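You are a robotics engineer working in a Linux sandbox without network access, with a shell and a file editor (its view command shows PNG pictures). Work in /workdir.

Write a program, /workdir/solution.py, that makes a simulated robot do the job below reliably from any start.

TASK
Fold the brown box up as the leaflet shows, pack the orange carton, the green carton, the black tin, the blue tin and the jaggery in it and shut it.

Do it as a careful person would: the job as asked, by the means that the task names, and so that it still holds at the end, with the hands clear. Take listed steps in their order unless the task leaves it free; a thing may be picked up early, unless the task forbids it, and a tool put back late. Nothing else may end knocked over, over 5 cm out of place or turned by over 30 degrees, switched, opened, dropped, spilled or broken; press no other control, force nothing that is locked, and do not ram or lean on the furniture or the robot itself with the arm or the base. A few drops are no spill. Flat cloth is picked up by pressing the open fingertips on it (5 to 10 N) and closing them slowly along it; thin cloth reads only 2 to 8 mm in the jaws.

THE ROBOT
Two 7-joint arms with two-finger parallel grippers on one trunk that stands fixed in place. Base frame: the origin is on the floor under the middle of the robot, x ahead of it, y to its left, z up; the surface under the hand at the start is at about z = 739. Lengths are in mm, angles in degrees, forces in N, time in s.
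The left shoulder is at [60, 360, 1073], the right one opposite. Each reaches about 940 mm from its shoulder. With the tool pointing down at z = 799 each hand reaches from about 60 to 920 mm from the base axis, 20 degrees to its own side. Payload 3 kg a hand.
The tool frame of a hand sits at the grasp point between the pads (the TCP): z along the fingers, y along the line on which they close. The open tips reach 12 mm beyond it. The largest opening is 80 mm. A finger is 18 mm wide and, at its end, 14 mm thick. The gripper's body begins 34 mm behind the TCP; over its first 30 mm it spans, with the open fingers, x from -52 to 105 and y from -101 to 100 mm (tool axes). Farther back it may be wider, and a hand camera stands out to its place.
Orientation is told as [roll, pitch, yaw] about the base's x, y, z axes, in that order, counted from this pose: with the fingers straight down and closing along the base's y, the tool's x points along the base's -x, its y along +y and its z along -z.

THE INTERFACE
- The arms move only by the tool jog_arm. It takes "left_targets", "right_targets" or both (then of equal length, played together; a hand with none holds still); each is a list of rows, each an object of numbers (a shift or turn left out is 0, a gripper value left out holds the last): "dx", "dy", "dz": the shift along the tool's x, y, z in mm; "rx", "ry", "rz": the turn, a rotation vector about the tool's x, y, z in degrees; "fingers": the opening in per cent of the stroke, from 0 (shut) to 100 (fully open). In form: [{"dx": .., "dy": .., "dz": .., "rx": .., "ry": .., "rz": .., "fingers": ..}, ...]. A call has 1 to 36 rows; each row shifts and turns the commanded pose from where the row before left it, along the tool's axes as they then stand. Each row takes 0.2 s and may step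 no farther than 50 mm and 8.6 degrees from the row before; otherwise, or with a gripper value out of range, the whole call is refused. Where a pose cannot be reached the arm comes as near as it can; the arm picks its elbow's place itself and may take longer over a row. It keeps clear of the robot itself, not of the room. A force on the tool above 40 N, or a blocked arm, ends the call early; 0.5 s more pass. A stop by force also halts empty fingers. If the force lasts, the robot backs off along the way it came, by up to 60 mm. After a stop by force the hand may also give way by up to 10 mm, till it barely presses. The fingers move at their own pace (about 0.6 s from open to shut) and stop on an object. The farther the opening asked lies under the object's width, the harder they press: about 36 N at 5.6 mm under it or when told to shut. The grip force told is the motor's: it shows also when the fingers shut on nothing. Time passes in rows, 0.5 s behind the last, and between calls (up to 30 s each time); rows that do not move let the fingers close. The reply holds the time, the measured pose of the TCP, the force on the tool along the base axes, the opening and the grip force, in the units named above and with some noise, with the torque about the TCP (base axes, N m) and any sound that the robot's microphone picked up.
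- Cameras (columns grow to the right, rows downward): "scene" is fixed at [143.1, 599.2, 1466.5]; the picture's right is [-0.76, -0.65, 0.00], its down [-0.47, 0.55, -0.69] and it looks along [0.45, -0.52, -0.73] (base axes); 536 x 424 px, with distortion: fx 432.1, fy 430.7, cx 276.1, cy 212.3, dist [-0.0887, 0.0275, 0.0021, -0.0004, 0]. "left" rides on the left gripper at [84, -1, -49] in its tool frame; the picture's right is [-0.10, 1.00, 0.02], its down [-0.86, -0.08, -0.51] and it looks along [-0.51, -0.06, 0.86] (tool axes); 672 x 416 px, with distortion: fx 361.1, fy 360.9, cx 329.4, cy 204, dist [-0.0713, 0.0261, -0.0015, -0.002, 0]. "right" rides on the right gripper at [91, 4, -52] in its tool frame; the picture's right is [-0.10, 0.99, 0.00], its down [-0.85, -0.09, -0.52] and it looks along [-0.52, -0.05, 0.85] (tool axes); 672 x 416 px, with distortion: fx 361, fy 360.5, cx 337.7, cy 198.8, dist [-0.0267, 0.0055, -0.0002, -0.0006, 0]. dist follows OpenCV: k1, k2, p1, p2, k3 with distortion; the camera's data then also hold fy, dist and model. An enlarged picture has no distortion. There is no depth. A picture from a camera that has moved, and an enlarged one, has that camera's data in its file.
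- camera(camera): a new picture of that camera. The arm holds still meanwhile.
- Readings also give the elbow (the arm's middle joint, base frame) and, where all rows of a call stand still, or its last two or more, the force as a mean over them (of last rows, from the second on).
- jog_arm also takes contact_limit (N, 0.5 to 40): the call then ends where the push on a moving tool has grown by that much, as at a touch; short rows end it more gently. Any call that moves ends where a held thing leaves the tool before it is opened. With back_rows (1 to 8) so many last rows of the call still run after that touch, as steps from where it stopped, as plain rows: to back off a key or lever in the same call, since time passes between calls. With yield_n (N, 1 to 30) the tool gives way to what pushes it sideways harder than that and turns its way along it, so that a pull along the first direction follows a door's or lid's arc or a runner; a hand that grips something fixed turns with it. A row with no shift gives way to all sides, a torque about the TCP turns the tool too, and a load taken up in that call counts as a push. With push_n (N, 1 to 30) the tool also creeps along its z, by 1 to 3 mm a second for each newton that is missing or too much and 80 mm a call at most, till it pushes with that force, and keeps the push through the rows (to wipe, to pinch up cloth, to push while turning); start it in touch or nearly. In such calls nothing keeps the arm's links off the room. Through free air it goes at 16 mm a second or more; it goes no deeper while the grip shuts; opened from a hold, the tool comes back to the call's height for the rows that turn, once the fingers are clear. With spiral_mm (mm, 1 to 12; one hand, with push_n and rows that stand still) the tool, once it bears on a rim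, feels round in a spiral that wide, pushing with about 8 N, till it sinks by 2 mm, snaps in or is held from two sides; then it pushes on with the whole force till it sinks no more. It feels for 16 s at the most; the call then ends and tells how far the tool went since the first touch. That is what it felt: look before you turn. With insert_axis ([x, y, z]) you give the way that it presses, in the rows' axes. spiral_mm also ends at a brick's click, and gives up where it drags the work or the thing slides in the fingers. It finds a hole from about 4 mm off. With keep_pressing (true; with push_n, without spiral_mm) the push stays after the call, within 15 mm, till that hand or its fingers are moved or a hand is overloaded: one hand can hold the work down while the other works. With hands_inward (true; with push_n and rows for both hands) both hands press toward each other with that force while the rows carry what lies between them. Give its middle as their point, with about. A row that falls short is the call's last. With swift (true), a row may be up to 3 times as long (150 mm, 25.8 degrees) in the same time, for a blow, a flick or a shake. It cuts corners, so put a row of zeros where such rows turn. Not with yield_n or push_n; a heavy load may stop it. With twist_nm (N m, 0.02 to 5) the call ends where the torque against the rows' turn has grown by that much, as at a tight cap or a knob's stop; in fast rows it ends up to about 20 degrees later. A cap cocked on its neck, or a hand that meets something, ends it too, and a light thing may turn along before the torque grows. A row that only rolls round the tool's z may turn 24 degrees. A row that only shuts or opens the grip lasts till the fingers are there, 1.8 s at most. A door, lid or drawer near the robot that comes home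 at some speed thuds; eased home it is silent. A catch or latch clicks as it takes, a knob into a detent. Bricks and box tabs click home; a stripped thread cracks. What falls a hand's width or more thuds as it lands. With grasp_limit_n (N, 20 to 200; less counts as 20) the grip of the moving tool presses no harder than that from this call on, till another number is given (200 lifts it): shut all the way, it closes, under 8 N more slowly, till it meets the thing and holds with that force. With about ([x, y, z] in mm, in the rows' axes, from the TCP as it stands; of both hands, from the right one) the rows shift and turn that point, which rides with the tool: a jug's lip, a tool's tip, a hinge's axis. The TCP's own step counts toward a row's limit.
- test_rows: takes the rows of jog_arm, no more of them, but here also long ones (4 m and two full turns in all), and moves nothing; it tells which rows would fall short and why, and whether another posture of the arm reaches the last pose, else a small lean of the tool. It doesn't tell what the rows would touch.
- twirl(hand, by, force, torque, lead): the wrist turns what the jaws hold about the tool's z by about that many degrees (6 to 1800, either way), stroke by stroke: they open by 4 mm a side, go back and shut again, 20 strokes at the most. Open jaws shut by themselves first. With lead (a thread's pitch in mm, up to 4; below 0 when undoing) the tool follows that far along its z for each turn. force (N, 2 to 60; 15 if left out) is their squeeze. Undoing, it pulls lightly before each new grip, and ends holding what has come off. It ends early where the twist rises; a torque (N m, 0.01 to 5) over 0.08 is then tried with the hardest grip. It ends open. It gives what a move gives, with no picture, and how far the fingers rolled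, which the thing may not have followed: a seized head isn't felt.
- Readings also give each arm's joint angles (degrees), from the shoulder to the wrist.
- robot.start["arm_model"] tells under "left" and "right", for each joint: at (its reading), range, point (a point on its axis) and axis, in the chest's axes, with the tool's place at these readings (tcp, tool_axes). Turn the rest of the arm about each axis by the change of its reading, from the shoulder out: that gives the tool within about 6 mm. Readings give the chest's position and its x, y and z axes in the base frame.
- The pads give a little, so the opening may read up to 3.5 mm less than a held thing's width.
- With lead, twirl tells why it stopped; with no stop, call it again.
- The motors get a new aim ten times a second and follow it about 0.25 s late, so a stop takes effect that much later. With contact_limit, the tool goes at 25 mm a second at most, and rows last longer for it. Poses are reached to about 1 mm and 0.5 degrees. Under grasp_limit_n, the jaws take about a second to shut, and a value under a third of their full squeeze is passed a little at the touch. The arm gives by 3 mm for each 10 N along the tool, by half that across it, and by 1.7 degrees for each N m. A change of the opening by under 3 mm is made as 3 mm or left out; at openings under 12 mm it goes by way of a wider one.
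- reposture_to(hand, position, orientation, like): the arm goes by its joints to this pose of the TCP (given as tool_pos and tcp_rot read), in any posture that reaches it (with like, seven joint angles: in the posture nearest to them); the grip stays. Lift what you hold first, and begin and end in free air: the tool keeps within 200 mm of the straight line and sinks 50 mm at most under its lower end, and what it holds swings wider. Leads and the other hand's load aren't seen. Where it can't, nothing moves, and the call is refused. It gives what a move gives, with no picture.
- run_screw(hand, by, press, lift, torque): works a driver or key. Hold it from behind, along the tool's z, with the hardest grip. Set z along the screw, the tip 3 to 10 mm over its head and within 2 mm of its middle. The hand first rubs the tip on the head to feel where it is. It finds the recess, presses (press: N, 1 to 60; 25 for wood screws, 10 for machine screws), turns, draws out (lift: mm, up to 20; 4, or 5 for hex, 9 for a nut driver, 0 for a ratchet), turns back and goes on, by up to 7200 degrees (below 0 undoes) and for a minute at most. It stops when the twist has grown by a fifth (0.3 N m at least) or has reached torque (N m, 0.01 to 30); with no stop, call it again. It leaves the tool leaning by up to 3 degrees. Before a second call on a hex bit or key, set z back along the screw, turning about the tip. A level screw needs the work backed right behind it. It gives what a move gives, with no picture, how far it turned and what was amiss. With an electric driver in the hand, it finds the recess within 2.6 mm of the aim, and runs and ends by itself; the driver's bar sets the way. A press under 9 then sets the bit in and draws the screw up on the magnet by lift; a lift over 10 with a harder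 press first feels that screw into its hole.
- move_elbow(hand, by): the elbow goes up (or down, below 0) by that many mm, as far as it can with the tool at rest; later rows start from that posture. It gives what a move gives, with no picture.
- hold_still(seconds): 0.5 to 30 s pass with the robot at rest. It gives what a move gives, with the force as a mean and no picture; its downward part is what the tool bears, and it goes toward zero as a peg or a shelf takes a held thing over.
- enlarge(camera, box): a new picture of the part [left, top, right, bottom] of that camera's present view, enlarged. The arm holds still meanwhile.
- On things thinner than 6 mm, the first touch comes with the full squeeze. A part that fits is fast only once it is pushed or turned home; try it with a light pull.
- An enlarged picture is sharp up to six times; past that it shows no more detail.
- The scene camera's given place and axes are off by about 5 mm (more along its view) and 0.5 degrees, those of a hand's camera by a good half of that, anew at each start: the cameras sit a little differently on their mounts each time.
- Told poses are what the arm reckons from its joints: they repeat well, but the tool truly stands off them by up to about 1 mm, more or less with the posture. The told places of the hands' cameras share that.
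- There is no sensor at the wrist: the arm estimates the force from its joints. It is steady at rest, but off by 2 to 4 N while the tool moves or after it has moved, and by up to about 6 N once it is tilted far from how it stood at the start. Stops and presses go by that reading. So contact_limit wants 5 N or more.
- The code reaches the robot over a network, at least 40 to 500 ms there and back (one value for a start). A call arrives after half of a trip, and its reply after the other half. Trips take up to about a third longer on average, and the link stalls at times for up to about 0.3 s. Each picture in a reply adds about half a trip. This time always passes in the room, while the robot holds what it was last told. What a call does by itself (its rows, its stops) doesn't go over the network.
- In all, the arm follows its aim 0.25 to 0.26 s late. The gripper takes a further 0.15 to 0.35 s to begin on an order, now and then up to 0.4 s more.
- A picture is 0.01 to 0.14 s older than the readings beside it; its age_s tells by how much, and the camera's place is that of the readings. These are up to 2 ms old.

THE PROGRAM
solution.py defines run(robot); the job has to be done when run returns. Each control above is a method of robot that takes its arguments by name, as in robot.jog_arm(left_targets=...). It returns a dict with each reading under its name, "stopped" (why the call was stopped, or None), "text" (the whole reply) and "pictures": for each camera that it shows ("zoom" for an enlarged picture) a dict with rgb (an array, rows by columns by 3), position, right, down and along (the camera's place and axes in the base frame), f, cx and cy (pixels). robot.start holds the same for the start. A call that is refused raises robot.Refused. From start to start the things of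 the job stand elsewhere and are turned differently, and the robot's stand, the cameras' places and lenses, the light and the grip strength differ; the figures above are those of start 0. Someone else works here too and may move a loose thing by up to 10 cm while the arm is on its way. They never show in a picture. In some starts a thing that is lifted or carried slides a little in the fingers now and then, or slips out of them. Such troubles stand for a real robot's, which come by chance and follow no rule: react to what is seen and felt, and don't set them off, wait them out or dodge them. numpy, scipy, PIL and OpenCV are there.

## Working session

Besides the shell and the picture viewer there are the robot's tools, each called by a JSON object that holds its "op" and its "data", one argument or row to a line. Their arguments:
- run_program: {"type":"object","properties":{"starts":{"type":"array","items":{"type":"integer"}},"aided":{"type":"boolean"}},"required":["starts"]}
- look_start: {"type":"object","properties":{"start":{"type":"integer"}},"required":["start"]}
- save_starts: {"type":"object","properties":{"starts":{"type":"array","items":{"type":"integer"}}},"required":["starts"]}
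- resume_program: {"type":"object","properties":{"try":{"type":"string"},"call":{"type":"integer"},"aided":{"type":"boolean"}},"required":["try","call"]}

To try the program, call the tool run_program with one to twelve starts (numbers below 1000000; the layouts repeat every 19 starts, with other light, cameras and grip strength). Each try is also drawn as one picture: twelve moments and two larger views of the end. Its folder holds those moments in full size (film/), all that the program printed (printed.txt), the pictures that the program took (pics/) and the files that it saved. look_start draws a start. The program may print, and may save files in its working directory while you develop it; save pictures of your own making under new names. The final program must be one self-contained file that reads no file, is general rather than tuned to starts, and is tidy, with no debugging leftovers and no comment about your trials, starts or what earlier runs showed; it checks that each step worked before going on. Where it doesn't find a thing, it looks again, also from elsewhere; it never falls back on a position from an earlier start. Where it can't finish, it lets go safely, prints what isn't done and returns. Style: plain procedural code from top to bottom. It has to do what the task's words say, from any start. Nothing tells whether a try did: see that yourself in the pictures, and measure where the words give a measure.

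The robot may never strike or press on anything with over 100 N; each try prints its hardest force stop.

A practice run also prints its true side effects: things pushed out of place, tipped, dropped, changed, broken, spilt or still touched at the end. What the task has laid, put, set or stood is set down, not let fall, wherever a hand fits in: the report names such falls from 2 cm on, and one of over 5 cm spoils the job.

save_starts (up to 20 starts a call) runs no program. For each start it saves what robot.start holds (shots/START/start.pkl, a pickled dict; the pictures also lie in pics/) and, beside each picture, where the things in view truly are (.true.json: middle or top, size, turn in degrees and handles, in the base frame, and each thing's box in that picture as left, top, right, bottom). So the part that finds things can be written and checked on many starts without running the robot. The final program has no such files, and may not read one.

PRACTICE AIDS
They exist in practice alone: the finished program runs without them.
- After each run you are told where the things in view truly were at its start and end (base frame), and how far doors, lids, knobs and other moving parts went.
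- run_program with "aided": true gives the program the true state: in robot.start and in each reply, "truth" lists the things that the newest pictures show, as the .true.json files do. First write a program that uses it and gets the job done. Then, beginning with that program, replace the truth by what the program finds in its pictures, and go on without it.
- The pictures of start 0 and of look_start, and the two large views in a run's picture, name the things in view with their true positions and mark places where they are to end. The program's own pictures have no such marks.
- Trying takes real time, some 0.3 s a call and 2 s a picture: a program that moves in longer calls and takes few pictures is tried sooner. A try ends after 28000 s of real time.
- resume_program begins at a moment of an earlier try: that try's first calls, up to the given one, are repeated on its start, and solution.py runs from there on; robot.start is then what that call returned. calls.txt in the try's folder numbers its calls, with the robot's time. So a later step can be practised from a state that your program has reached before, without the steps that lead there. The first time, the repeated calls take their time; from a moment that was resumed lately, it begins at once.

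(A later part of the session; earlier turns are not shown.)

{"op": "run_program", "data": {
  "starts": [95,96,97,98,99,119,101,102,103,104,105,108]
}}

```text
start 95: the program ran to its end; ended at 1090 s after 515 calls; force stops 0; side effects: none; picture: runs/100_start95/film.png
truly, at the start (base frame, mm): brown box middle [442.0, 171.0, 740.0], turned -88.0 degrees; orange carton middle [556.0, -305.0, 756.0], turned 149.0 degrees; brown box inside top [444.0, 171.0, 742.0], turned -88.0 degrees; green carton middle [654.0, -326.0, 756.0], turned 97.0 degrees; black tin middle [674.0, -228.0, 757.0], turned -113.0 degrees; blue tin middle [581.0, -179.0, 757.0], turned -148.0 degrees; jaggery middle [655.0, -110.0, 758.0], turned 79.0 degrees; brown box lid middle [645.0, 177.0, 740.0], turned to 0.0 degrees (shut 90.0, open 0.0); brown box back wall middle [546.0, 174.0, 740.0], turned to -0.0 degrees (shut 90.0, open 0.0); brown box left lid wing middle [645.0, 283.0, 740.0], turned to 0.0 degrees (shut 90.0, open 0.0); brown box lid flap middle [740.0, 180.0, 740.0], turned to 0.0 degrees (shut 90.0, open 0.0); brown box right lid wing middle [652.0, 71.0, 740.0], turned to 0.0 degrees (shut 90.0, open 0.0); remedy board middle [626.0, -215.0, 743.0], turned 171.0 degrees; brown box left back ear middle [542.0, 290.0, 740.0], turned to 0.0 degrees (shut 90.0, open 0.0); brown box right back ear middle [550.0, 58.0, 740.0], turned to 0.0 degrees (shut 90.0, open 0.0); yellow towel middle [450.0, -536.0, 759.0], its own corners [[475.0, -644.0, 740.0], [523.0, -588.0, 753.0], [392.0, -411.0, 740.0], [481.0, -609.0, 782.0]], 18% lying open
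truly, at the end (base frame, mm): brown box left lid wing middle [447.0, 238.0, 770.0], turned to 92.4 degrees (shut 90.0, open 0.0); brown box right lid wing middle [478.0, 69.0, 770.0], turned to 95.3 degrees (shut 90.0, open 0.0); brown box right side middle [475.0, 63.0, 765.0], turned to 90.9 degrees (shut 90.0, open 0.0); brown box left side middle [442.0, 241.0, 765.0], turned to 91.5 degrees (shut 90.0, open 0.0); brown box lid middle [465.0, 153.0, 790.0], turned to 93.0 degrees (shut 90.0, open 0.0); brown box back wall middle [537.0, 167.0, 765.0], turned to 87.5 degrees (shut 90.0, open 0.0); brown box wall top middle [384.0, 138.0, 791.0], turned to 81.0 degrees (shut 90.0, open 0.0); brown box lid flap middle [392.0, 140.0, 768.0], turned to 86.7 degrees (shut 90.0, open 0.0); brown box inner wall middle [387.0, 139.0, 767.0], turned to 98.1 degrees (shut 90.0, open 0.0); brown box front wall middle [380.0, 138.0, 765.0], turned to 89.5 degrees (shut 90.0, open 0.0); remedy board middle [626.0, -215.0, 743.0], turned 171.0 degrees
truly, parts that move: brown box lid turns from 90 (shut) to 0 (open) degrees: 0 at the start, 0 to 93 on the way, 93 at the end; brown box back wall turns from 90 (shut) to 0 (open) degrees: -0 at the start, -2 to 90.6 on the way, 87.5 at the end; brown box left lid wing turns from 90 (shut) to 0 (open) degrees: 0 at the start, -0.8 to 161.4 on the way, 92.4 at the end; brown box lid flap turns from 90 (shut) to 0 (open) degrees: 0 at the start, 0 to 113.6 on the way, 86.7 at the end; brown box right lid wing turns from 90 (shut) to 0 (open) degrees: 0 at the start, 0 to 165.7 on the way, 95.3 at the end; brown box left back ear turns from 90 (shut) to 0 (open) degrees: 0 at the start, -64.2 to 160.3 on the way, 89.6 at the end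; brown box right back ear turns from 90 (shut) to 0 (open) degrees: 0 at the start, -57.2 to 161.1 on the way, 89.5 at the end; brown box right side turns from 90 (shut) to 0 (open) degrees: -0 at the start, -0 to 154.3 on the way, 90.9 at the end
The box is folded, packed and shut.

start 96: the program ran to its end; ended at 943 s after 505 calls; force stops 0; side effects: none; picture: runs/100_start96/film.png
truly, at the start (base frame, mm): brown box middle [561.0, 181.0, 751.0], turned -73.0 degrees; orange carton middle [575.0, -97.0, 767.0], turned -64.0 degrees; brown box inside top [563.0, 182.0, 752.0], turned -73.0 degrees; green carton middle [588.0, -197.0, 767.0], turned -120.0 degrees; black tin middle [635.0, -75.0, 766.0], turned -160.0 degrees; blue tin middle [648.0, -207.0, 766.0], turned -49.0 degrees; jaggery middle [737.0, -114.0, 767.0], turned -108.0 degrees; brown box left side middle [527.0, 293.0, 751.0], turned to 0.0 degrees (shut 90.0, open 0.0); brown box back wall middle [661.0, 212.0, 751.0], turned to -0.0 degrees (shut 90.0, open 0.0); brown box front wall middle [462.0, 151.0, 751.0], turned to -0.0 degrees (shut 90.0, open 0.0); remedy board middle [653.0, -140.0, 753.0], turned 97.0 degrees; brown box left back ear middle [627.0, 323.0, 751.0], turned to 0.0 degrees (shut 90.0, open 0.0); brown box wall top middle [434.0, 143.0, 751.0], turned to -0.0 degrees (shut 90.0, open 0.0); brown box right side middle [595.0, 70.0, 751.0], turned to 0.0 degrees (shut 90.0, open 0.0); brown box left front ear middle [427.0, 262.0, 751.0], turned to -0.0 degrees (shut 90.0, open 0.0); brown box inner wall middle [408.0, 134.0, 751.0], turned to -0.0 degrees (shut 90.0, open 0.0)
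truly, at the end (base frame, mm): brown box left lid wing middle [467.0, 239.0, 781.0], turned to 93.3 degrees (shut 90.0, open 0.0); brown box right lid wing middle [504.0, 73.0, 781.0], turned to 97.7 degrees (shut 90.0, open 0.0); brown box left side middle [462.0, 243.0, 776.0], turned to 90.5 degrees (shut 90.0, open 0.0); brown box right side middle [502.0, 66.0, 776.0], turned to 91.0 degrees (shut 90.0, open 0.0); brown box lid middle [489.0, 156.0, 800.0], turned to 92.7 degrees (shut 90.0, open 0.0); brown box back wall middle [560.0, 172.0, 776.0], turned to 87.5 degrees (shut 90.0, open 0.0); brown box wall top middle [408.0, 138.0, 801.0], turned to 81.5 degrees (shut 90.0, open 0.0); brown box lid flap middle [416.0, 139.0, 780.0], turned to 87.0 degrees (shut 90.0, open 0.0); brown box inner wall middle [411.0, 138.0, 777.0], turned to 97.6 degrees (shut 90.0, open 0.0); brown box front wall middle [404.0, 137.0, 776.0], turned to 89.5 degrees (shut 90.0, open 0.0); remedy board middle [653.0, -140.0, 753.0], turned 97.0 degrees
truly, parts that move: brown box left side turns from 90 (shut) to 0 (open) degrees: 0 at the start, 0 to 156.5 on the way, 90.5 at the end; brown box back wall turns from 90 (shut) to 0 (open) degrees: -0 at the start, -2 to 90.6 on the way, 87.5 at the end; brown box front wall turns from 90 (shut) to 0 (open) degrees: -0 at the start, -0 to 90.5 on the way, 89.5 at the end; brown box left back ear turns from 90 (shut) to 0 (open) degrees: 0 at the start, -64.4 to 158.2 on the way, 89.5 at the end; brown box wall top turns from 90 (shut) to 0 (open) degrees: -0 at the start, -0.1 to 98.2 on the way, 81.5 at the end; brown box right side turns from 90 (shut) to 0 (open) degrees: 0 at the start, 0 to 153.6 on the way, 91 at the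 end; brown box left front ear turns from 90 (shut) to 0 (open) degrees: -0 at the start, -64.2 to 156.4 on the way, 89.6 at the end; brown box inner wall turns from 90 (shut) to 0 (open) degrees: -0 at the start, -0 to 109.3 on the way, 97.6 at the end
The box is folded, packed and shut.

start 97: the program ran to its end; ended at 1085 s after 556 calls; force stops 0; side effects: none; picture: runs/100_start97/film.png
truly, at the start (base frame, mm): brown box middle [522.0, 116.0, 735.0], turned 7.0 degrees; orange carton middle [603.0, -233.0, 751.0], turned 98.0 degrees; brown box inside top [521.0, 118.0, 737.0], turned 7.0 degrees; green carton middle [572.0, -313.0, 751.0], turned 141.0 degrees; black tin middle [509.0, -203.0, 752.0], turned -42.0 degrees; blue tin middle [471.0, -303.0, 752.0], turned 80.0 degrees; jaggery middle [417.0, -244.0, 752.0], turned 31.0 degrees; brown box front wall middle [533.0, 12.0, 735.0], turned to -0.0 degrees (shut 90.0, open 0.0); brown box left side middle [406.0, 103.0, 735.0], turned to 0.0 degrees (shut 90.0, open 0.0); brown box wall top middle [537.0, -16.0, 735.0], turned to -0.0 degrees (shut 90.0, open 0.0); brown box back wall middle [510.0, 219.0, 735.0], turned to -0.0 degrees (shut 90.0, open 0.0); brown box right side middle [638.0, 129.0, 735.0], turned to 0.0 degrees (shut 90.0, open 0.0); brown box left front ear middle [418.0, -2.0, 735.0], turned to -0.0 degrees (shut 90.0, open 0.0); brown box inner wall middle [540.0, -44.0, 735.0], turned to -0.0 degrees (shut 90.0, open 0.0); brown box right front ear middle [649.0, 25.0, 735.0], turned to -0.0 degrees (shut 90.0, open 0.0); brown box left back ear middle [394.0, 206.0, 735.0], turned to 0.0 degrees (shut 90.0, open 0.0)
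truly, at the end (base frame, mm): brown box right lid wing middle [507.0, 77.0, 766.0], turned to 95.5 degrees (shut 90.0, open 0.0); brown box left lid wing middle [456.0, 239.0, 766.0], turned to 96.7 degrees (shut 90.0, open 0.0); brown box right side middle [505.0, 70.0, 760.0], turned to 90.8 degrees (shut 90.0, open 0.0); brown box left side middle [450.0, 244.0, 760.0], turned to 91.3 degrees (shut 90.0, open 0.0); brown box lid middle [485.0, 159.0, 785.0], turned to 92.5 degrees (shut 90.0, open 0.0); brown box back wall middle [554.0, 181.0, 760.0], turned to 87.5 degrees (shut 90.0, open 0.0); brown box wall top middle [405.0, 134.0, 786.0], turned to 81.6 degrees (shut 90.0, open 0.0); brown box lid flap middle [413.0, 136.0, 765.0], turned to 87.2 degrees (shut 90.0, open 0.0); brown box inner wall middle [409.0, 135.0, 762.0], turned to 97.5 degrees (shut 90.0, open 0.0); brown box front wall middle [402.0, 133.0, 760.0], turned to 89.5 degrees (shut 90.0, open 0.0); remedy board middle [503.0, -267.0, 738.0], turned -96.0 degrees
truly, parts that move: brown box front wall turns from 90 (shut) to 0 (open) degrees: -0 at the start, -0 to 90.6 on the way, 89.5 at the end; brown box left side turns from 90 (shut) to 0 (open) degrees: 0 at the start, 0 to 154.1 on the way, 91.3 at the end; brown box wall top turns from 90 (shut) to 0 (open) degrees: -0 at the start, -0 to 98.3 on the way, 81.6 at the end; brown box back wall turns from 90 (shut) to 0 (open) degrees: -0 at the start, -2.1 to 90.6 on the way, 87.5 at the end; brown box right side turns from 90 (shut) to 0 (open) degrees: 0 at the start, 0 to 155.1 on the way, 90.8 at the end; brown box left front ear turns from 90 (shut) to 0 (open) degrees: -0 at the start, -56.6 to 156.5 on the way, 89.6 at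 the end; brown box inner wall turns from 90 (shut) to 0 (open) degrees: -0 at the start, -0 to 107.3 on the way, 97.5 at the end; brown box right front ear turns from 90 (shut) to 0 (open) degrees: -0 at the start, -60 to 153.5 on the way, 89.6 at the end
The box is folded, packed and shut.

start 98: the program ran to its end; ended at 1046 s after 535 calls; force stops 0; side effects: none; picture: runs/100_start98/film.png
truly, at the start (base frame, mm): brown box middle [477.0, 68.0, 736.0], turned -133.0 degrees; orange carton middle [476.0, -433.0, 751.0], turned -104.0 degrees; brown box inside top [478.0, 66.0, 737.0], turned -133.0 degrees; green carton middle [417.0, -345.0, 751.0], turned -74.0 degrees; black tin middle [530.0, -296.0, 752.0], turned -3.0 degrees; blue tin middle [548.0, -412.0, 752.0], turned -145.0 degrees; jaggery middle [622.0, -304.0, 752.0], turned 9.0 degrees; brown box lid middle [625.0, -71.0, 736.0], turned to 0.0 degrees (shut 90.0, open 0.0); brown box left lid wing middle [700.0, 4.0, 736.0], turned to 0.0 degrees (shut 90.0, open 0.0); brown box back wall middle [553.0, -4.0, 736.0], turned to -0.0 degrees (shut 90.0, open 0.0); brown box lid flap middle [694.0, -136.0, 736.0], turned to 0.0 degrees (shut 90.0, open 0.0); brown box left back ear middle [632.0, 82.0, 736.0], turned to 0.0 degrees (shut 90.0, open 0.0); brown box right lid wing middle [555.0, -151.0, 736.0], turned to 0.0 degrees (shut 90.0, open 0.0); brown box right back ear middle [473.0, -88.0, 736.0], turned to 0.0 degrees (shut 90.0, open 0.0); yellow towel middle [321.0, -627.0, 755.0], its own corners [[336.0, -737.0, 735.0], [389.0, -686.0, 749.0], [276.0, -497.0, 735.0], [345.0, -703.0, 777.0]], 18% lying open; brown box left side middle [557.0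, 153.0, 736.0], turned to 0.0 degrees (shut 90.0, open 0.0)
truly, at the end (base frame, mm): brown box left lid wing middle [456.0, 237.0, 766.0], turned to 94.4 degrees (shut 90.0, open 0.0); brown box right lid wing middle [492.0, 70.0, 766.0], turned to 94.7 degrees (shut 90.0, open 0.0); brown box left side middle [451.0, 242.0, 761.0], turned to 91.3 degrees (shut 90.0, open 0.0); brown box right side middle [489.0, 64.0, 761.0], turned to 90.7 degrees (shut 90.0, open 0.0); brown box lid middle [477.0, 154.0, 785.0], turned to 92.9 degrees (shut 90.0, open 0.0); brown box back wall middle [549.0, 170.0, 761.0], turned to 87.5 degrees (shut 90.0, open 0.0); brown box wall top middle [396.0, 137.0, 786.0], turned to 82.5 degrees (shut 90.0, open 0.0); brown box lid flap middle [404.0, 139.0, 764.0], turned to 86.8 degrees (shut 90.0, open 0.0); brown box inner wall middle [400.0, 138.0, 762.0], turned to 96.6 degrees (shut 90.0, open 0.0); brown box front wall middle [393.0, 136.0, 761.0], turned to 89.5 degrees (shut 90.0, open 0.0); remedy leaflet middle [925.0, 53.0, 867.0], turned -92.0 degrees
truly, parts that move: brown box lid turns from 90 (shut) to 0 (open) degrees: 0 at the start, -0.2 to 92.9 on the way, 92.9 at the end; brown box left lid wing turns from 90 (shut) to 0 (open) degrees: 0 at the start, -0.3 to 162.8 on the way, 94.4 at the end; brown box back wall turns from 90 (shut) to 0 (open) degrees: -0 at the start, -2 to 90.6 on the way, 87.5 at the end; brown box lid flap turns from 90 (shut) to 0 (open) degrees: 0 at the start, -0.1 to 112.4 on the way, 86.8 at the end; brown box left back ear turns from 90 (shut) to 0 (open) degrees: 0 at the start, -62.6 to 158.6 on the way, 89.5 at the end; brown box right lid wing turns from 90 (shut) to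 0 (open) degrees: 0 at the start, 0 to 166.3 on the way, 94.7 at the end; brown box right back ear turns from 90 (shut) to 0 (open) degrees: 0 at the start, -58.9 to 159.3 on the way, 89.5 at the end; brown box left side turns from 90 (shut) to 0 (open) degrees: 0 at the start, -0.2 to 155.9 on the way, 91.3 at the end
The box is folded, packed and shut.

start 99: the program ran to its end; ended at 987 s after 521 calls; force stops 0; side effects: none; picture: runs/100_start99/film.png
truly, at the start (base frame, mm): brown box middle [598.0, 171.0, 751.0], turned 26.0 degrees; orange carton middle [561.0, -263.0, 769.0], turned -28.0 degrees; brown box inside top [598.0, 173.0, 753.0], turned 26.0 degrees; green carton middle [633.0, -197.0, 769.0], turned -103.0 degrees; black tin middle [559.0, -141.0, 768.0], turned -98.0 degrees; blue tin middle [492.0, -206.0, 768.0], turned 117.0 degrees; jaggery middle [485.0, -113.0, 768.0], turned 13.0 degrees; brown box left side middle [493.0, 120.0, 751.0], turned to 0.0 degrees (shut 90.0, open 0.0); remedy board middle [543.0, -174.0, 754.0], turned -145.0 degrees; brown box left front ear middle [539.0, 26.0, 751.0], turned to -0.0 degrees (shut 90.0, open 0.0); brown box left back ear middle [448.0, 214.0, 751.0], turned to 0.0 degrees (shut 90.0, open 0.0); brown box front wall middle [644.0, 77.0, 751.0], turned to -0.0 degrees (shut 90.0, open 0.0); brown box back wall middle [553.0, 265.0, 751.0], turned to -0.0 degrees (shut 90.0, open 0.0); brown box wall top middle [656.0, 52.0, 751.0], turned to -0.0 degrees (shut 90.0, open 0.0); brown box inner wall middle [668.0, 27.0, 751.0], turned to -0.0 degrees (shut 90.0, open 0.0); brown box right side middle [703.0, 222.0, 751.0], turned to 0.0 degrees (shut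 90.0, open 0.0)
truly, at the end (base frame, mm): brown box right lid wing middle [487.0, 80.0, 782.0], turned to 96.2 degrees (shut 90.0, open 0.0); brown box left lid wing middle [434.0, 242.0, 782.0], turned to 95.1 degrees (shut 90.0, open 0.0); brown box right side middle [485.0, 73.0, 777.0], turned to 90.5 degrees (shut 90.0, open 0.0); brown box left side middle [428.0, 247.0, 777.0], turned to 89.3 degrees (shut 90.0, open 0.0); brown box lid middle [463.0, 162.0, 801.0], turned to 92.9 degrees (shut 90.0, open 0.0); brown box back wall middle [533.0, 184.0, 777.0], turned to 87.5 degrees (shut 90.0, open 0.0); brown box wall top middle [384.0, 136.0, 802.0], turned to 80.9 degrees (shut 90.0, open 0.0); brown box lid flap middle [392.0, 139.0, 780.0], turned to 86.8 degrees (shut 90.0, open 0.0); brown box inner wall middle [388.0, 137.0, 778.0], turned to 98.2 degrees (shut 90.0, open 0.0); brown box front wall middle [381.0, 135.0, 777.0], turned to 89.5 degrees (shut 90.0, open 0.0); remedy board middle [543.0, -174.0, 754.0], turned -145.0 degrees
truly, parts that move: brown box left side turns from 90 (shut) to 0 (open) degrees: 0 at the start, 0 to 155.9 on the way, 89.3 at the end; brown box left front ear turns from 90 (shut) to 0 (open) degrees: -0 at the start, -62.8 to 156.4 on the way, 89.6 at the end; brown box left back ear turns from 90 (shut) to 0 (open) degrees: 0 at the start, -62.7 to 156.4 on the way, 89.7 at the end; brown box front wall turns from 90 (shut) to 0 (open) degrees: -0 at the start, -0 to 90.6 on the way, 89.5 at the end; brown box back wall turns from 90 (shut) to 0 (open) degrees: -0 at the start, -2.8 to 90.6 on the way, 87.5 at the end; brown box wall top turns from 90 (shut) to 0 (open) degrees: -0 at the start, -0.3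 to 98.3 on the way, 80.9 at the end; brown box inner wall turns from 90 (shut) to 0 (open) degrees: -0 at the start, -0 to 109.4 on the way, 98.2 at the end; brown box right side turns from 90 (shut) to 0 (open) degrees: 0 at the start, 0 to 155 on the way, 90.5 at the end
The box is folded, packed and shut.

start 119: the program ran to its end; ended at 942 s after 500 calls; force stops 0; side effects: none; picture: runs/100_start119/film.png
truly, at the start (base frame, mm): brown box middle [405.0, 227.0, 744.0], turned -55.0 degrees; orange carton middle [591.0, -13.0, 761.0], turned -137.0 degrees; brown box inside top [406.0, 228.0, 745.0], turned -55.0 degrees; green carton middle [488.0, 5.0, 761.0], turned -163.0 degrees; black tin middle [492.0, -72.0, 761.0], turned 141.0 degrees; blue tin middle [605.0, -114.0, 761.0], turned -65.0 degrees; jaggery middle [570.0, -170.0, 761.0], turned 2.0 degrees; brown box lid middle [570.0, 345.0, 744.0], turned to 0.0 degrees (shut 90.0, open 0.0); brown box right lid wing middle [634.0, 260.0, 744.0], turned to 0.0 degrees (shut 90.0, open 0.0); brown box back wall middle [490.0, 287.0, 744.0], turned to -0.0 degrees (shut 90.0, open 0.0); brown box lid flap middle [647.0, 399.0, 744.0], turned to 0.0 degrees (shut 90.0, open 0.0); brown box right back ear middle [557.0, 192.0, 744.0], turned to 0.0 degrees (shut 90.0, open 0.0); brown box left lid wing middle [511.0, 433.0, 744.0], turned to 0.0 degrees (shut 90.0, open 0.0); brown box left back ear middle [422.0, 382.0, 744.0], turned to 0.0 degrees (shut 90.0, open 0.0); remedy board middle [552.0, -88.0, 747.0], turned 2.0 degrees; brown box right side middle [472.0, 132.0, 744.0], turned to 0.0 degrees (shut 90.0, open 0.0)
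truly, at the end (base frame, mm): brown box middle [444.0, 210.0, 744.0], turned -77.0 degrees; brown box left lid wing middle [427.0, 295.0, 774.0], turned to 93.0 degrees (shut 90.0, open 0.0); brown box right lid wing middle [467.0, 129.0, 775.0], turned to 96.2 degrees (shut 90.0, open 0.0); brown box left side middle [422.0, 299.0, 769.0], turned to 91.4 degrees (shut 90.0, open 0.0); brown box right side middle [465.0, 122.0, 769.0], turned to 90.6 degrees (shut 90.0, open 0.0); brown box lid middle [450.0, 212.0, 794.0], turned to 92.6 degrees (shut 90.0, open 0.0); brown box back wall middle [522.0, 229.0, 769.0], turned to 87.5 degrees (shut 90.0, open 0.0); brown box wall top middle [370.0, 193.0, 794.0], turned to 84.2 degrees (shut 90.0, open 0.0); brown box lid flap middle [378.0, 195.0, 773.0], turned to 87.1 degrees (shut 90.0, open 0.0); brown box inner wall middle [373.0, 193.0, 770.0], turned to 94.9 degrees (shut 90.0, open 0.0); brown box front wall middle [366.0, 192.0, 769.0], turned to 89.5 degrees (shut 90.0, open 0.0); remedy board middle [552.0, -88.0, 747.0], turned 2.0 degrees
truly, parts that move: brown box lid turns from 90 (shut) to 0 (open) degrees: 0 at the start, 0 to 92.6 on the way, 92.6 at the end; brown box right lid wing turns from 90 (shut) to 0 (open) degrees: 0 at the start, 0 to 163.6 on the way, 96.2 at the end; brown box back wall turns from 90 (shut) to 0 (open) degrees: -0 at the start, -1.9 to 90.6 on the way, 87.5 at the end; brown box lid flap turns from 90 (shut) to 0 (open) degrees: 0 at the start, 0 to 110.8 on the way, 87.1 at the end; brown box right back ear turns from 90 (shut) to 0 (open) degrees: 0 at the start, -52.6 to 159.1 on the way, 89.5 at the end; brown box left lid wing turns from 90 (shut) to 0 (open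) degrees: 0 at the start, -0.4 to 162.5 on the way, 93 at the end; brown box left back ear turns from 90 (shut) to 0 (open) degrees: 0 at the start, -65 to 159 on the way, 89.5 at the end; brown box right side turns from 90 (shut) to 0 (open) degrees: 0 at the start, 0 to 152.9 on the way, 90.6 at the end
The box is folded, packed and shut.

start 101: the program ran to its end; ended at 980 s after 506 calls; force stops 0; side effects: none; picture: runs/100_start101/film.png
truly, at the start (base frame, mm): brown box middle [588.0, 180.0, 733.0], turned -26.0 degrees; orange carton middle [783.0, -147.0, 751.0], turned -25.0 degrees; brown box inside top [589.0, 181.0, 735.0], turned -26.0 degrees; green carton middle [682.0, -98.0, 751.0], turned 89.0 degrees; black tin middle [744.0, -213.0, 750.0], turned -128.0 degrees; blue tin middle [638.0, -166.0, 750.0], turned -64.0 degrees; jaggery middle [634.0, -265.0, 750.0], turned -178.0 degrees; brown box front wall middle [542.0, 86.0, 733.0], turned to -0.0 degrees (shut 90.0, open 0.0); brown box left side middle [483.0, 231.0, 733.0], turned to 0.0 degrees (shut 90.0, open 0.0); brown box wall top middle [530.0, 61.0, 733.0], turned to -0.0 degrees (shut 90.0, open 0.0); brown box left front ear middle [437.0, 137.0, 733.0], turned to -0.0 degrees (shut 90.0, open 0.0); brown box back wall middle [634.0, 273.0, 733.0], turned to -0.0 degrees (shut 90.0, open 0.0); brown box inner wall middle [517.0, 36.0, 733.0], turned to -0.0 degrees (shut 90.0, open 0.0); brown box right side middle [693.0, 128.0, 733.0], turned to 0.0 degrees (shut 90.0, open 0.0); brown box right front ear middle [646.0, 34.0, 733.0], turned to -0.0 degrees (shut 90.0, open 0.0); brown box left back ear middle [529.0, 324.0, 733.0],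 turned to 0.0 degrees (shut 90.0, open 0.0)
truly, at the end (base frame, mm): brown box right lid wing middle [505.0, 70.0, 764.0], turned to 94.6 degrees (shut 90.0, open 0.0); brown box left lid wing middle [465.0, 236.0, 764.0], turned to 94.0 degrees (shut 90.0, open 0.0); brown box right side middle [503.0, 63.0, 758.0], turned to 90.6 degrees (shut 90.0, open 0.0); brown box left side middle [459.0, 240.0, 758.0], turned to 90.6 degrees (shut 90.0, open 0.0); brown box lid middle [488.0, 153.0, 783.0], turned to 92.7 degrees (shut 90.0, open 0.0); brown box back wall middle [559.0, 171.0, 758.0], turned to 87.5 degrees (shut 90.0, open 0.0); brown box wall top middle [407.0, 134.0, 784.0], turned to 83.4 degrees (shut 90.0, open 0.0); brown box lid flap middle [415.0, 136.0, 762.0], turned to 87.0 degrees (shut 90.0, open 0.0); brown box inner wall middle [411.0, 135.0, 759.0], turned to 95.7 degrees (shut 90.0, open 0.0); brown box front wall middle [404.0, 133.0, 758.0], turned to 89.5 degrees (shut 90.0, open 0.0); remedy board middle [698.0, -191.0, 736.0], turned -28.0 degrees
truly, parts that move: brown box front wall turns from 90 (shut) to 0 (open) degrees: -0 at the start, -0 to 90.6 on the way, 89.5 at the end; brown box left side turns from 90 (shut) to 0 (open) degrees: 0 at the start, 0 to 156 on the way, 90.6 at the end; brown box wall top turns from 90 (shut) to 0 (open) degrees: -0 at the start, -0 to 98.4 on the way, 83.4 at the end; brown box left front ear turns from 90 (shut) to 0 (open) degrees: -0 at the start, -62.8 to 155.7 on the way, 89.6 at the end; brown box back wall turns from 90 (shut) to 0 (open) degrees: -0 at the start, -2.2 to 90.6 on the way, 87.5 at the end; brown box inner wall turns from 90 (shut) to 0 (open) degrees: -0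 at the start, -0 to 109.5 on the way, 95.7 at the end; brown box right side turns from 90 (shut) to 0 (open) degrees: 0 at the start, 0 to 152.3 on the way, 90.6 at the end; brown box right front ear turns from 90 (shut) to 0 (open) degrees: -0 at the start, -50.5 to 153.7 on the way, 89.6 at the end
The box is folded, packed and shut.

start 102: the program ran to its end; ended at 343 s after 185 calls; force stops 0; side effects: remedy box right side is still touched; picture: runs/100_start102/film.png
truly, at the start (base frame, mm): brown box middle [591.0, 204.0, 743.0], turned -131.0 degrees; orange carton middle [540.0, -14.0, 759.0], turned 35.0 degrees; brown box inside top [592.0, 203.0, 745.0], turned -131.0 degrees; green carton middle [502.0, -117.0, 759.0], turned -95.0 degrees; black tin middle [608.0, -76.0, 759.0], turned -3.0 degrees; blue tin middle [563.0, -151.0, 759.0], turned -91.0 degrees; jaggery middle [640.0, -197.0, 759.0], turned -54.0 degrees; brown box front wall middle [512.0, 273.0, 743.0], turned to -0.0 degrees (shut 90.0, open 0.0); brown box back wall middle [669.0, 136.0, 743.0], turned to -0.0 degrees (shut 90.0, open 0.0); brown box left side middle [668.0, 292.0, 743.0], turned to 0.0 degrees (shut 90.0, open 0.0); brown box right side middle [514.0, 117.0, 743.0], turned to 0.0 degrees (shut 90.0, open 0.0); brown box wall top middle [491.0, 292.0, 743.0], turned to -0.0 degrees (shut 90.0, open 0.0); brown box left front ear middle [588.0, 361.0, 743.0], turned to -0.0 degrees (shut 90.0, open 0.0); brown box left back ear middle [746.0, 224.0, 743.0], turned to 0.0 degrees (shut 90.0, open 0.0); brown box inner wall middle [470.0, 310.0, 743.0], turned to -0.0 degrees (shut 90.0, open 0.0); brown box right front ear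 middle [435.0, 186.0, 743.0], turned to -0.0 degrees (shut 90.0, open 0.0)
truly, at the end (base frame, mm): brown box middle [512.0, 200.0, 743.0], turned -87.0 degrees; orange carton middle [540.0, -13.0, 759.0], turned 35.0 degrees; brown box inside top [514.0, 200.0, 745.0], turned -87.0 degrees; green carton middle [502.0, -117.0, 759.0], turned -95.0 degrees; black tin middle [608.0, -76.0, 759.0], turned -3.0 degrees; blue tin middle [563.0, -151.0, 759.0], turned -91.0 degrees; jaggery middle [640.0, -197.0, 759.0], turned -54.0 degrees; brown box right side middle [517.0, 109.0, 768.0], turned to 90.1 degrees (shut 90.0, open 0.0); brown box right back ear middle [619.0, 102.0, 768.0], turned to -25.5 degrees (shut 90.0, open 0.0); brown box back wall middle [616.0, 206.0, 743.0], turned to 0.0 degrees (shut 90.0, open 0.0); brown box right front ear middle [416.0, 90.0, 768.0], turned to -25.5 degrees (shut 90.0, open 0.0); brown box right lid wing middle [724.0, 106.0, 744.0], turned to 1.3 degrees (shut 90.0, open 0.0); brown box front wall middle [408.0, 194.0, 743.0], turned to 0.0 degrees (shut 90.0, open 0.0); brown box lid middle [715.0, 211.0, 743.0], turned to 0.0 degrees (shut 90.0, open 0.0); brown box left side middle [507.0, 294.0, 768.0], turned to 84.9 degrees (shut 90.0, open 0.0); brown box left front ear middle [434.0, 260.0, 771.0], turned to 91.3 degrees (shut 90.0, open 0.0)
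truly, parts that move: brown box front wall turns from 90 (shut) to 0 (open) degrees: -0 at the start, -0 to 1.7 on the way, 0 at the end; brown box back wall turns from 90 (shut) to 0 (open) degrees: -0 at the start, -0.1 to 14.1 on the way, 0 at the end; brown box left side turns from 90 (shut) to 0 (open) degrees: 0 at the start, 0 to 154.3 on the way, 84.9 at the end; brown box right side turns from 90 (shut) to 0 (open) degrees: 0 at the start, 0 to 152.1 on the way, 90.1 at the end; brown box wall top turns from 90 (shut) to 0 (open) degrees: -0 at the start, -0 to -0 on the way, -0 at the end; brown box left front ear turns from 90 (shut) to 0 (open) degrees: -0 at the start, -57.4 to 154.2 on the way, 91.3 at the end; brown box left back ear turns from 90 (shut) to 0 (open) degrees: 0 at the start, -57.3 to 0 on the way, -30.5 at the end; brown box inner wall turns from 90 (shut) to 0 (open) degrees: -0 at the start, -0 to -0 on the way, -0 at the end
Not done: folding, packing, shutting (a move keeps being cut short).

start 103: the program ran to its end; ended at 1090 s after 517 calls; force stops 0; side effects: none; picture: runs/100_start103/film.png
truly, at the start (base frame, mm): brown box middle [629.0, 204.0, 747.0], turned -61.0 degrees; orange carton middle [533.0, -94.0, 764.0], turned -177.0 degrees; brown box inside top [630.0, 205.0, 749.0], turned -61.0 degrees; green carton middle [544.0, -178.0, 764.0], turned -9.0 degrees; black tin middle [625.0, -191.0, 764.0], turned -55.0 degrees; blue tin middle [614.0, -111.0, 764.0], turned -180.0 degrees; jaggery middle [682.0, -146.0, 764.0], turned 78.0 degrees; brown box left side middle [572.0, 306.0, 747.0], turned to 0.0 degrees (shut 90.0, open 0.0); brown box front wall middle [537.0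, 154.0, 747.0], turned to -0.0 degrees (shut 90.0, open 0.0); brown box left front ear middle [480.0, 255.0, 747.0], turned to -0.0 degrees (shut 90.0, open 0.0); brown box wall top middle [513.0, 140.0, 747.0], turned to -0.0 degrees (shut 90.0, open 0.0); brown box back wall middle [720.0, 255.0, 747.0], turned to -0.0 degrees (shut 90.0, open 0.0); brown box inner wall middle [488.0, 126.0, 747.0], turned to -0.0 degrees (shut 90.0, open 0.0); brown box left back ear middle [663.0, 357.0, 747.0], turned to 0.0 degrees (shut 90.0, open 0.0); brown box right side middle [685.0, 102.0, 747.0], turned to 0.0 degrees (shut 90.0, open 0.0); remedy board middle [608.0, -131.0, 750.0], turned 95.0 degrees
truly, at the end (base frame, mm): brown box right lid wing middle [520.0, 68.0, 777.0], turned to 95.5 degrees (shut 90.0, open 0.0); brown box left lid wing middle [481.0, 235.0, 777.0], turned to 92.7 degrees (shut 90.0, open 0.0); brown box right side middle [517.0, 61.0, 772.0], turned to 90.8 degrees (shut 90.0, open 0.0); brown box left side middle [476.0, 239.0, 772.0], turned to 90.8 degrees (shut 90.0, open 0.0); brown box lid middle [503.0, 152.0, 797.0], turned to 92.9 degrees (shut 90.0, open 0.0); brown box back wall middle [574.0, 168.0, 772.0], turned to 87.5 degrees (shut 90.0, open 0.0); brown box wall top middle [422.0, 133.0, 798.0], turned to 83.1 degrees (shut 90.0, open 0.0); brown box lid flap middle [430.0, 135.0, 775.0], turned to 86.8 degrees (shut 90.0, open 0.0); brown box inner wall middle [426.0, 134.0, 773.0], turned to 96.0 degrees (shut 90.0, open 0.0); brown box front wall middle [419.0, 132.0, 772.0], turned to 89.5 degrees (shut 90.0, open 0.0); remedy board middle [608.0, -131.0, 750.0], turned 95.0 degrees
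truly, parts that move: brown box left side turns from 90 (shut) to 0 (open) degrees: 0 at the start, 0 to 155.6 on the way, 90.8 at the end; brown box front wall turns from 90 (shut) to 0 (open) degrees: -0 at the start, -0 to 90.6 on the way, 89.5 at the end; brown box left front ear turns from 90 (shut) to 0 (open) degrees: -0 at the start, -61.7 to 156.9 on the way, 89.6 at the end; brown box wall top turns from 90 (shut) to 0 (open) degrees: -0 at the start, -0.3 to 98.4 on the way, 83.1 at the end; brown box back wall turns from 90 (shut) to 0 (open) degrees: -0 at the start, -2 to 90.6 on the way, 87.5 at the end; brown box inner wall turns from 90 (shut) to 0 (open) degrees: -0 at the start, -0 to 109.2 on the way, 96 at the end; brown box left back ear turns from 90 (shut) to 0 (open) degrees: 0 at the start, -61.7 to 159.1 on the way, 89.5 at the end; brown box right side turns from 90 (shut) to 0 (open) degrees: 0 at the start, 0 to 154 on the way, 90.8 at the end
The box is folded, packed and shut.

start 104: the program ran to its end; ended at 1228 s after 549 calls; force stops 1, the hardest at 40 N; side effects: none; picture: runs/100_start104/film.png
truly, at the start (base frame, mm): brown box middle [524.0, 251.0, 750.0], turned 5.0 degrees; orange carton middle [645.0, -177.0, 766.0], turned 151.0 degrees; brown box inside top [524.0, 253.0, 752.0], turned 5.0 degrees; green carton middle [691.0, -114.0, 766.0], turned -116.0 degrees; black tin middle [635.0, -76.0, 767.0], turned 71.0 degrees; blue tin middle [574.0, -144.0, 767.0], turned -73.0 degrees; jaggery middle [549.0, -18.0, 767.0], turned -88.0 degrees; brown box right side middle [641.0, 261.0, 750.0], turned to 0.0 degrees (shut 90.0, open 0.0); brown box right front ear middle [649.0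, 156.0, 750.0], turned to -0.0 degrees (shut 90.0, open 0.0); remedy leaflet middle [868.0, 293.0, 881.0], turned -76.0 degrees; brown box right back ear middle [632.0, 364.0, 750.0], turned to 0.0 degrees (shut 90.0, open 0.0); brown box front wall middle [533.0, 147.0, 750.0], turned to -0.0 degrees (shut 90.0, open 0.0); brown box wall top middle [535.0, 119.0, 750.0], turned to -0.0 degrees (shut 90.0, open 0.0); brown box inner wall middle [537.0, 91.0, 750.0], turned to -0.0 degrees (shut 90.0, open 0.0); brown box back wall middle [516.0, 355.0, 750.0], turned to -0.0 degrees (shut 90.0, open 0.0); remedy board middle [619.0, -98.0, 753.0], turned -130.0 degrees
truly, at the end (base frame, mm): brown box right lid wing middle [457.0, 98.0, 781.0], turned to 96.9 degrees (shut 90.0, open 0.0); brown box left lid wing middle [416.0, 264.0, 781.0], turned to 92.1 degrees (shut 90.0, open 0.0); brown box right side middle [455.0, 91.0, 775.0], turned to 91.0 degrees (shut 90.0, open 0.0); brown box left side middle [411.0, 268.0, 775.0], turned to 89.5 degrees (shut 90.0, open 0.0); brown box lid middle [440.0, 181.0, 800.0], turned to 92.8 degrees (shut 90.0, open 0.0); brown box back wall middle [511.0, 198.0, 775.0], turned to 87.5 degrees (shut 90.0, open 0.0); brown box wall top middle [359.0, 160.0, 801.0], turned to 84.0 degrees (shut 90.0, open 0.0); brown box lid flap middle [367.0, 162.0, 779.0], turned to 86.9 degrees (shut 90.0, open 0.0); brown box inner wall middle [363.0, 161.0, 776.0], turned to 95.1 degrees (shut 90.0, open 0.0); brown box front wall middle [356.0, 160.0, 775.0], turned to 89.5 degrees (shut 90.0, open 0.0); remedy board middle [619.0, -98.0, 753.0], turned -130.0 degrees
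truly, parts that move: brown box right side turns from 90 (shut) to 0 (open) degrees: 0 at the start, 0 to 154 on the way, 91 at the end; brown box right front ear turns from 90 (shut) to 0 (open) degrees: -0 at the start, -56.2 to 154.2 on the way, 89.6 at the end; brown box right back ear turns from 90 (shut) to 0 (open) degrees: 0 at the start, -56.2 to 158.1 on the way, 89.5 at the end; brown box front wall turns from 90 (shut) to 0 (open) degrees: -0 at the start, -0 to 90.6 on the way, 89.5 at the end; brown box wall top turns from 90 (shut) to 0 (open) degrees: -0 at the start, -0.1 to 98.3 on the way, 84 at the end; brown box inner wall turns from 90 (shut) to 0 (open) degrees: -0 at the start, -0 to 108.9 on the way, 95.1 at the end; brown box back wall turns from 90 (shut) to 0 (open) degrees: -0 at the start, -3.1 to 90.6 on the way, 87.5 at the end; brown box left back ear turns from 90 (shut) to 0 (open) degrees: 0 at the start, -64 to 158.9 on the way, 89.4 at the end
The box is folded, packed and shut.

start 105: the program ran to its end; ended at 1136 s after 561 calls; force stops 1, the hardest at 40 N; side effects: none; picture: runs/100_start105/film.png
truly, at the start (base frame, mm): brown box middle [497.0, 96.0, 742.0], turned -54.0 degrees; orange carton middle [565.0, -157.0, 758.0], turned -22.0 degrees; brown box inside top [498.0, 97.0, 744.0], turned -54.0 degrees; green carton middle [650.0, -213.0, 758.0], turned -37.0 degrees; black tin middle [642.0, -322.0, 758.0], turned 122.0 degrees; blue tin middle [526.0, -292.0, 758.0], turned 32.0 degrees; jaggery middle [550.0, -375.0, 758.0], turned -29.0 degrees; remedy board middle [598.0, -275.0, 744.0], turned -16.0 degrees; brown box back wall middle [582.0, 157.0, 742.0], turned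 to -0.0 degrees (shut 90.0, open 0.0); brown box left side middle [429.0, 191.0, 742.0], turned to 0.0 degrees (shut 90.0, open 0.0); brown box front wall middle [412.0, 35.0, 742.0], turned to -0.0 degrees (shut 90.0, open 0.0); brown box right side middle [565.0, 1.0, 742.0], turned to 0.0 degrees (shut 90.0, open 0.0); brown box left back ear middle [513.0, 251.0, 742.0], turned to 0.0 degrees (shut 90.0, open 0.0); brown box right back ear middle [649.0, 62.0, 742.0], turned to 0.0 degrees (shut 90.0, open 0.0); brown box wall top middle [389.0, 19.0, 742.0], turned to -0.0 degrees (shut 90.0, open 0.0); brown box left front ear middle [344.0, 129.0, 742.0], turned to -0.0 degrees (shut 90.0, open 0.0)
truly, at the end (base frame, mm): brown box middle [480.0, 117.0, 742.0], turned -86.0 degrees; orange carton middle [475.0, 178.0, 754.0], turned 4.0 degrees; brown box inside top [481.0, 118.0, 744.0], turned -86.0 degrees; green carton middle [485.0, 60.0, 754.0], turned 4.0 degrees; black tin middle [421.0, 172.0, 753.0], turned 118.0 degrees; blue tin middle [430.0, 59.0, 753.0], turned 24.0 degrees; jaggery middle [425.0, 114.0, 753.0], turned -123.0 degrees; brown box lid flap middle [544.0, 122.0, 936.0], turned to 46.8 degrees (shut 90.0, open 0.0); brown box left lid wing middle [550.0, 209.0, 852.0], turned to 91.8 degrees (shut 90.0, open 0.0); brown box right lid wing middle [563.0, 39.0, 852.0], turned to 96.4 degrees (shut 90.0, open 0.0); brown box lid middle [576.0, 125.0, 853.0], turned to 52.1 degrees (shut 90.0, open 0.0); brown box right side middle [487.0, 26.0, 767.0], turned to 90.3 degrees (shut 90.0, open 0.0); brown box left side middle [473.0, 208.0, 767.0], turned to 91.3 degrees (shut 90.0, open 0.0); brown box right back ear middle [560.0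, 60.0, 767.0], turned to 89.0 degrees (shut 90.0, open 0.0); brown box left back ear middle [551.0, 186.0, 767.0], turned to 90.0 degrees (shut 90.0, open 0.0); brown box right front ear middle [409.0, 50.0, 767.0], turned to 89.5 degrees (shut 90.0, open 0.0)
truly, parts that move: brown box back wall turns from 90 (shut) to 0 (open) degrees: -0 at the start, -1.8 to 90.6 on the way, 49.5 at the end; brown box left side turns from 90 (shut) to 0 (open) degrees: 0 at the start, 0 to 155.7 on the way, 91.3 at the end; brown box front wall turns from 90 (shut) to 0 (open) degrees: -0 at the start, -0 to 90.7 on the way, 26 at the end; brown box right side turns from 90 (shut) to 0 (open) degrees: 0 at the start, 0 to 154.1 on the way, 90.3 at the end; brown box left back ear turns from 90 (shut) to 0 (open) degrees: 0 at the start, -62 to 156 on the way, 90 at the end; brown box right back ear turns from 90 (shut) to 0 (open) degrees: 0 at the start, -56.6 to 158.9 on the way, 89 at the end; brown box wall top turns from 90 (shut) to 0 (open) degrees: -0 at the start, -0.1 to 98.2 on the way, 56.2 at the end; brown box left front ear turns from 90 (shut) to 0 (open) degrees: -0 at the start, -62.1 to 155.2 on the way, 88.5 at the end
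The box is folded, packed and shut.

start 108: the program ran to its end; ended at 1062 s after 538 calls; force stops 0; side effects: none; picture: runs/100_start108/film.png
truly, at the start (base frame, mm): brown box middle [605.0, 253.0, 733.0], turned 56.0 degrees; orange carton middle [835.0, -233.0, 750.0], turned 84.0 degrees; brown box inside top [604.0, 254.0, 735.0], turned 56.0 degrees; green carton middle [713.0, -264.0, 750.0], turned 114.0 degrees; black tin middle [813.0, -123.0, 750.0], turned 73.0 degrees; blue tin middle [703.0, -188.0, 750.0], turned 149.0 degrees; jaggery middle [738.0, -74.0, 750.0], turned 44.0 degrees; brown box left back ear middle [454.0, 214.0, 733.0], turned to 0.0 degrees (shut 90.0, open 0.0); brown box left side middle [540.0, 156.0, 733.0], turned to 0.0 degrees (shut 90.0, open 0.0); remedy board middle [754.0, -169.0, 736.0], turned -163.0 degrees; brown box back wall middle [519.0, 311.0, 733.0], turned to -0.0 degrees (shut 90.0, open 0.0); brown box left lid wing middle [375.0, 280.0, 733.0], turned to 0.0 degrees (shut 90.0, open 0.0); brown box left front ear middle [627.0, 97.0, 733.0], turned to -0.0 degrees (shut 90.0, open 0.0); brown box lid middle [437.0, 366.0, 733.0], turned to -0.0 degrees (shut 90.0, open 0.0); brown box front wall middle [692.0, 194.0, 733.0], turned to -0.0 degrees (shut 90.0, open 0.0); brown box wall top middle [715.0, 179.0, 733.0], turned to -0.0 degrees (shut 90.0, open 0.0)
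truly, at the end (base frame, mm): brown box right lid wing middle [680.0, 130.0, 764.0], turned to 96.8 degrees (shut 90.0, open 0.0); brown box left lid wing middle [670.0, 301.0, 764.0], turned to 93.3 degrees (shut 90.0, open 0.0); brown box right side middle [677.0, 124.0, 758.0], turned to 90.4 degrees (shut 90.0, open 0.0); brown box left side middle [666.0, 306.0, 758.0], turned to 90.9 degrees (shut 90.0, open 0.0); brown box lid middle [678.0, 215.0, 783.0], turned to 92.5 degrees (shut 90.0, open 0.0); brown box back wall middle [751.0, 220.0, 758.0], turned to 87.5 degrees (shut 90.0, open 0.0); brown box wall top middle [595.0, 210.0, 784.0], turned to 81.6 degrees (shut 90.0, open 0.0); brown box lid flap middle [603.0, 211.0, 763.0], turned to 87.1 degrees (shut 90.0, open 0.0); brown box inner wall middle [599.0, 211.0, 760.0], turned to 97.5 degrees (shut 90.0, open 0.0); brown box front wall middle [592.0, 210.0, 758.0], turned to 89.5 degrees (shut 90.0, open 0.0); remedy board middle [754.0, -169.0, 736.0], turned -163.0 degrees; remedy leaflet middle [1080.0, 348.0, 864.0], turned -78.0 degrees
truly, parts that move: brown box left back ear turns from 90 (shut) to 0 (open) degrees: 0 at the start, -58 to 158.9 on the way, 89.5 at the end; brown box left side turns from 90 (shut) to 0 (open) degrees: 0 at the start, 0 to 154.5 on the way, 90.9 at the end; brown box back wall turns from 90 (shut) to 0 (open) degrees: -0 at the start, -1.9 to 90.6 on the way, 87.5 at the end; brown box left lid wing turns from 90 (shut) to 0 (open) degrees: 0 at the start, -0.5 to 165.2 on the way, 93.3 at the end; brown box left front ear turns from 90 (shut) to 0 (open) degrees: -0 at the start, -58 to 154.1 on the way, 89.6 at the end; brown box lid turns from 90 (shut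) to 0 (open) degrees: -0 at the start, -0.1 to 92.6 on the way, 92.5 at the end; brown box front wall turns from 90 (shut) to 0 (open) degrees: -0 at the start, -0 to 90.6 on the way, 89.5 at the end; brown box wall top turns from 90 (shut) to 0 (open) degrees: -0 at the start, -0.1 to 98.3 on the way, 81.6 at the end
The box is folded, packed and shut.
```

```bash
cd /workdir; ls; ls runs | tail -15; wc -l src/*.py solution.py; cat runs/100_start102/printed.txt; tail -60 runs/100_start102/calls.txt | cut -c1-260
```

```text
dev
final.sh
mk.sh
mont.py
pics
runs
shots
solution.py
src
src_old
start0
097_start84
098_start84
099_start84
100_start101
100_start102
100_start103
100_start104
100_start105
100_start108
100_start119
100_start95
100_start96
100_start97
100_start98
100_start99
   298 src/a_motion.py
   255 src/b_vision.py
    64 src/c_things.py
   175 src/d_place.py
    78 src/dbg.py
   172 src/e_tray.py
   234 src/f_lid.py
   215 src/g_pack.py
    53 src/h_run.py
     0 src/r.py
  1466 solution.py
  3010 total
Not done: folding, packing, shutting (a move keeps being cut short).
126 287.2 s jog_arm
127 288.2 s jog_arm
128 289.1 s jog_arm
129 290.1 s jog_arm
130 291.0 s jog_arm
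131 291.9 s jog_arm
132 292.9 s jog_arm
133 293.8 s jog_arm
134 294.7 s jog_arm
135 295.6 s jog_arm
136 296.6 s jog_arm
137 297.5 s jog_arm
138 298.4 s jog_arm
139 299.4 s jog_arm
140 300.3 s jog_arm
141 301.2 s jog_arm
142 302.2 s jog_arm
143 303.1 s jog_arm
144 304.0 s jog_arm
145 305.0 s jog_arm
146 305.9 s jog_arm
147 306.9 s jog_arm
148 307.9 s jog_arm
149 308.8 s jog_arm
150 309.7 s jog_arm
151 310.6 s jog_arm
152 311.6 s jog_arm
153 312.5 s jog_arm
154 313.4 s jog_arm
155 314.3 s jog_arm
156 315.5 s jog_arm
157 316.6 s jog_arm
158 317.5 s jog_arm
159 318.4 s jog_arm
160 319.4 s jog_arm
161 320.3 s jog_arm
162 321.2 s jog_arm
163 322.1 s jog_arm
164 323.1 s jog_arm
165 324.0 s jog_arm
166 324.9 s jog_arm
167 325.9 s jog_arm
168 326.8 s jog_arm
169 327.7 s jog_arm
170 328.6 s jog_arm
171 329.6 s jog_arm
172 330.5 s jog_arm
173 331.4 s jog_arm
174 332.4 s jog_arm
175 333.3 s jog_arm
176 334.2 s jog_arm
177 335.2 s jog_arm
178 336.1 s jog_arm
179 337.0 s jog_arm
180 338.0 s jog_arm
181 338.9 s jog_arm
182 339.8 s jog_arm
183 340.8 s jog_arm
184 341.7 s jog_arm
185 342.6 s jog_arm
```

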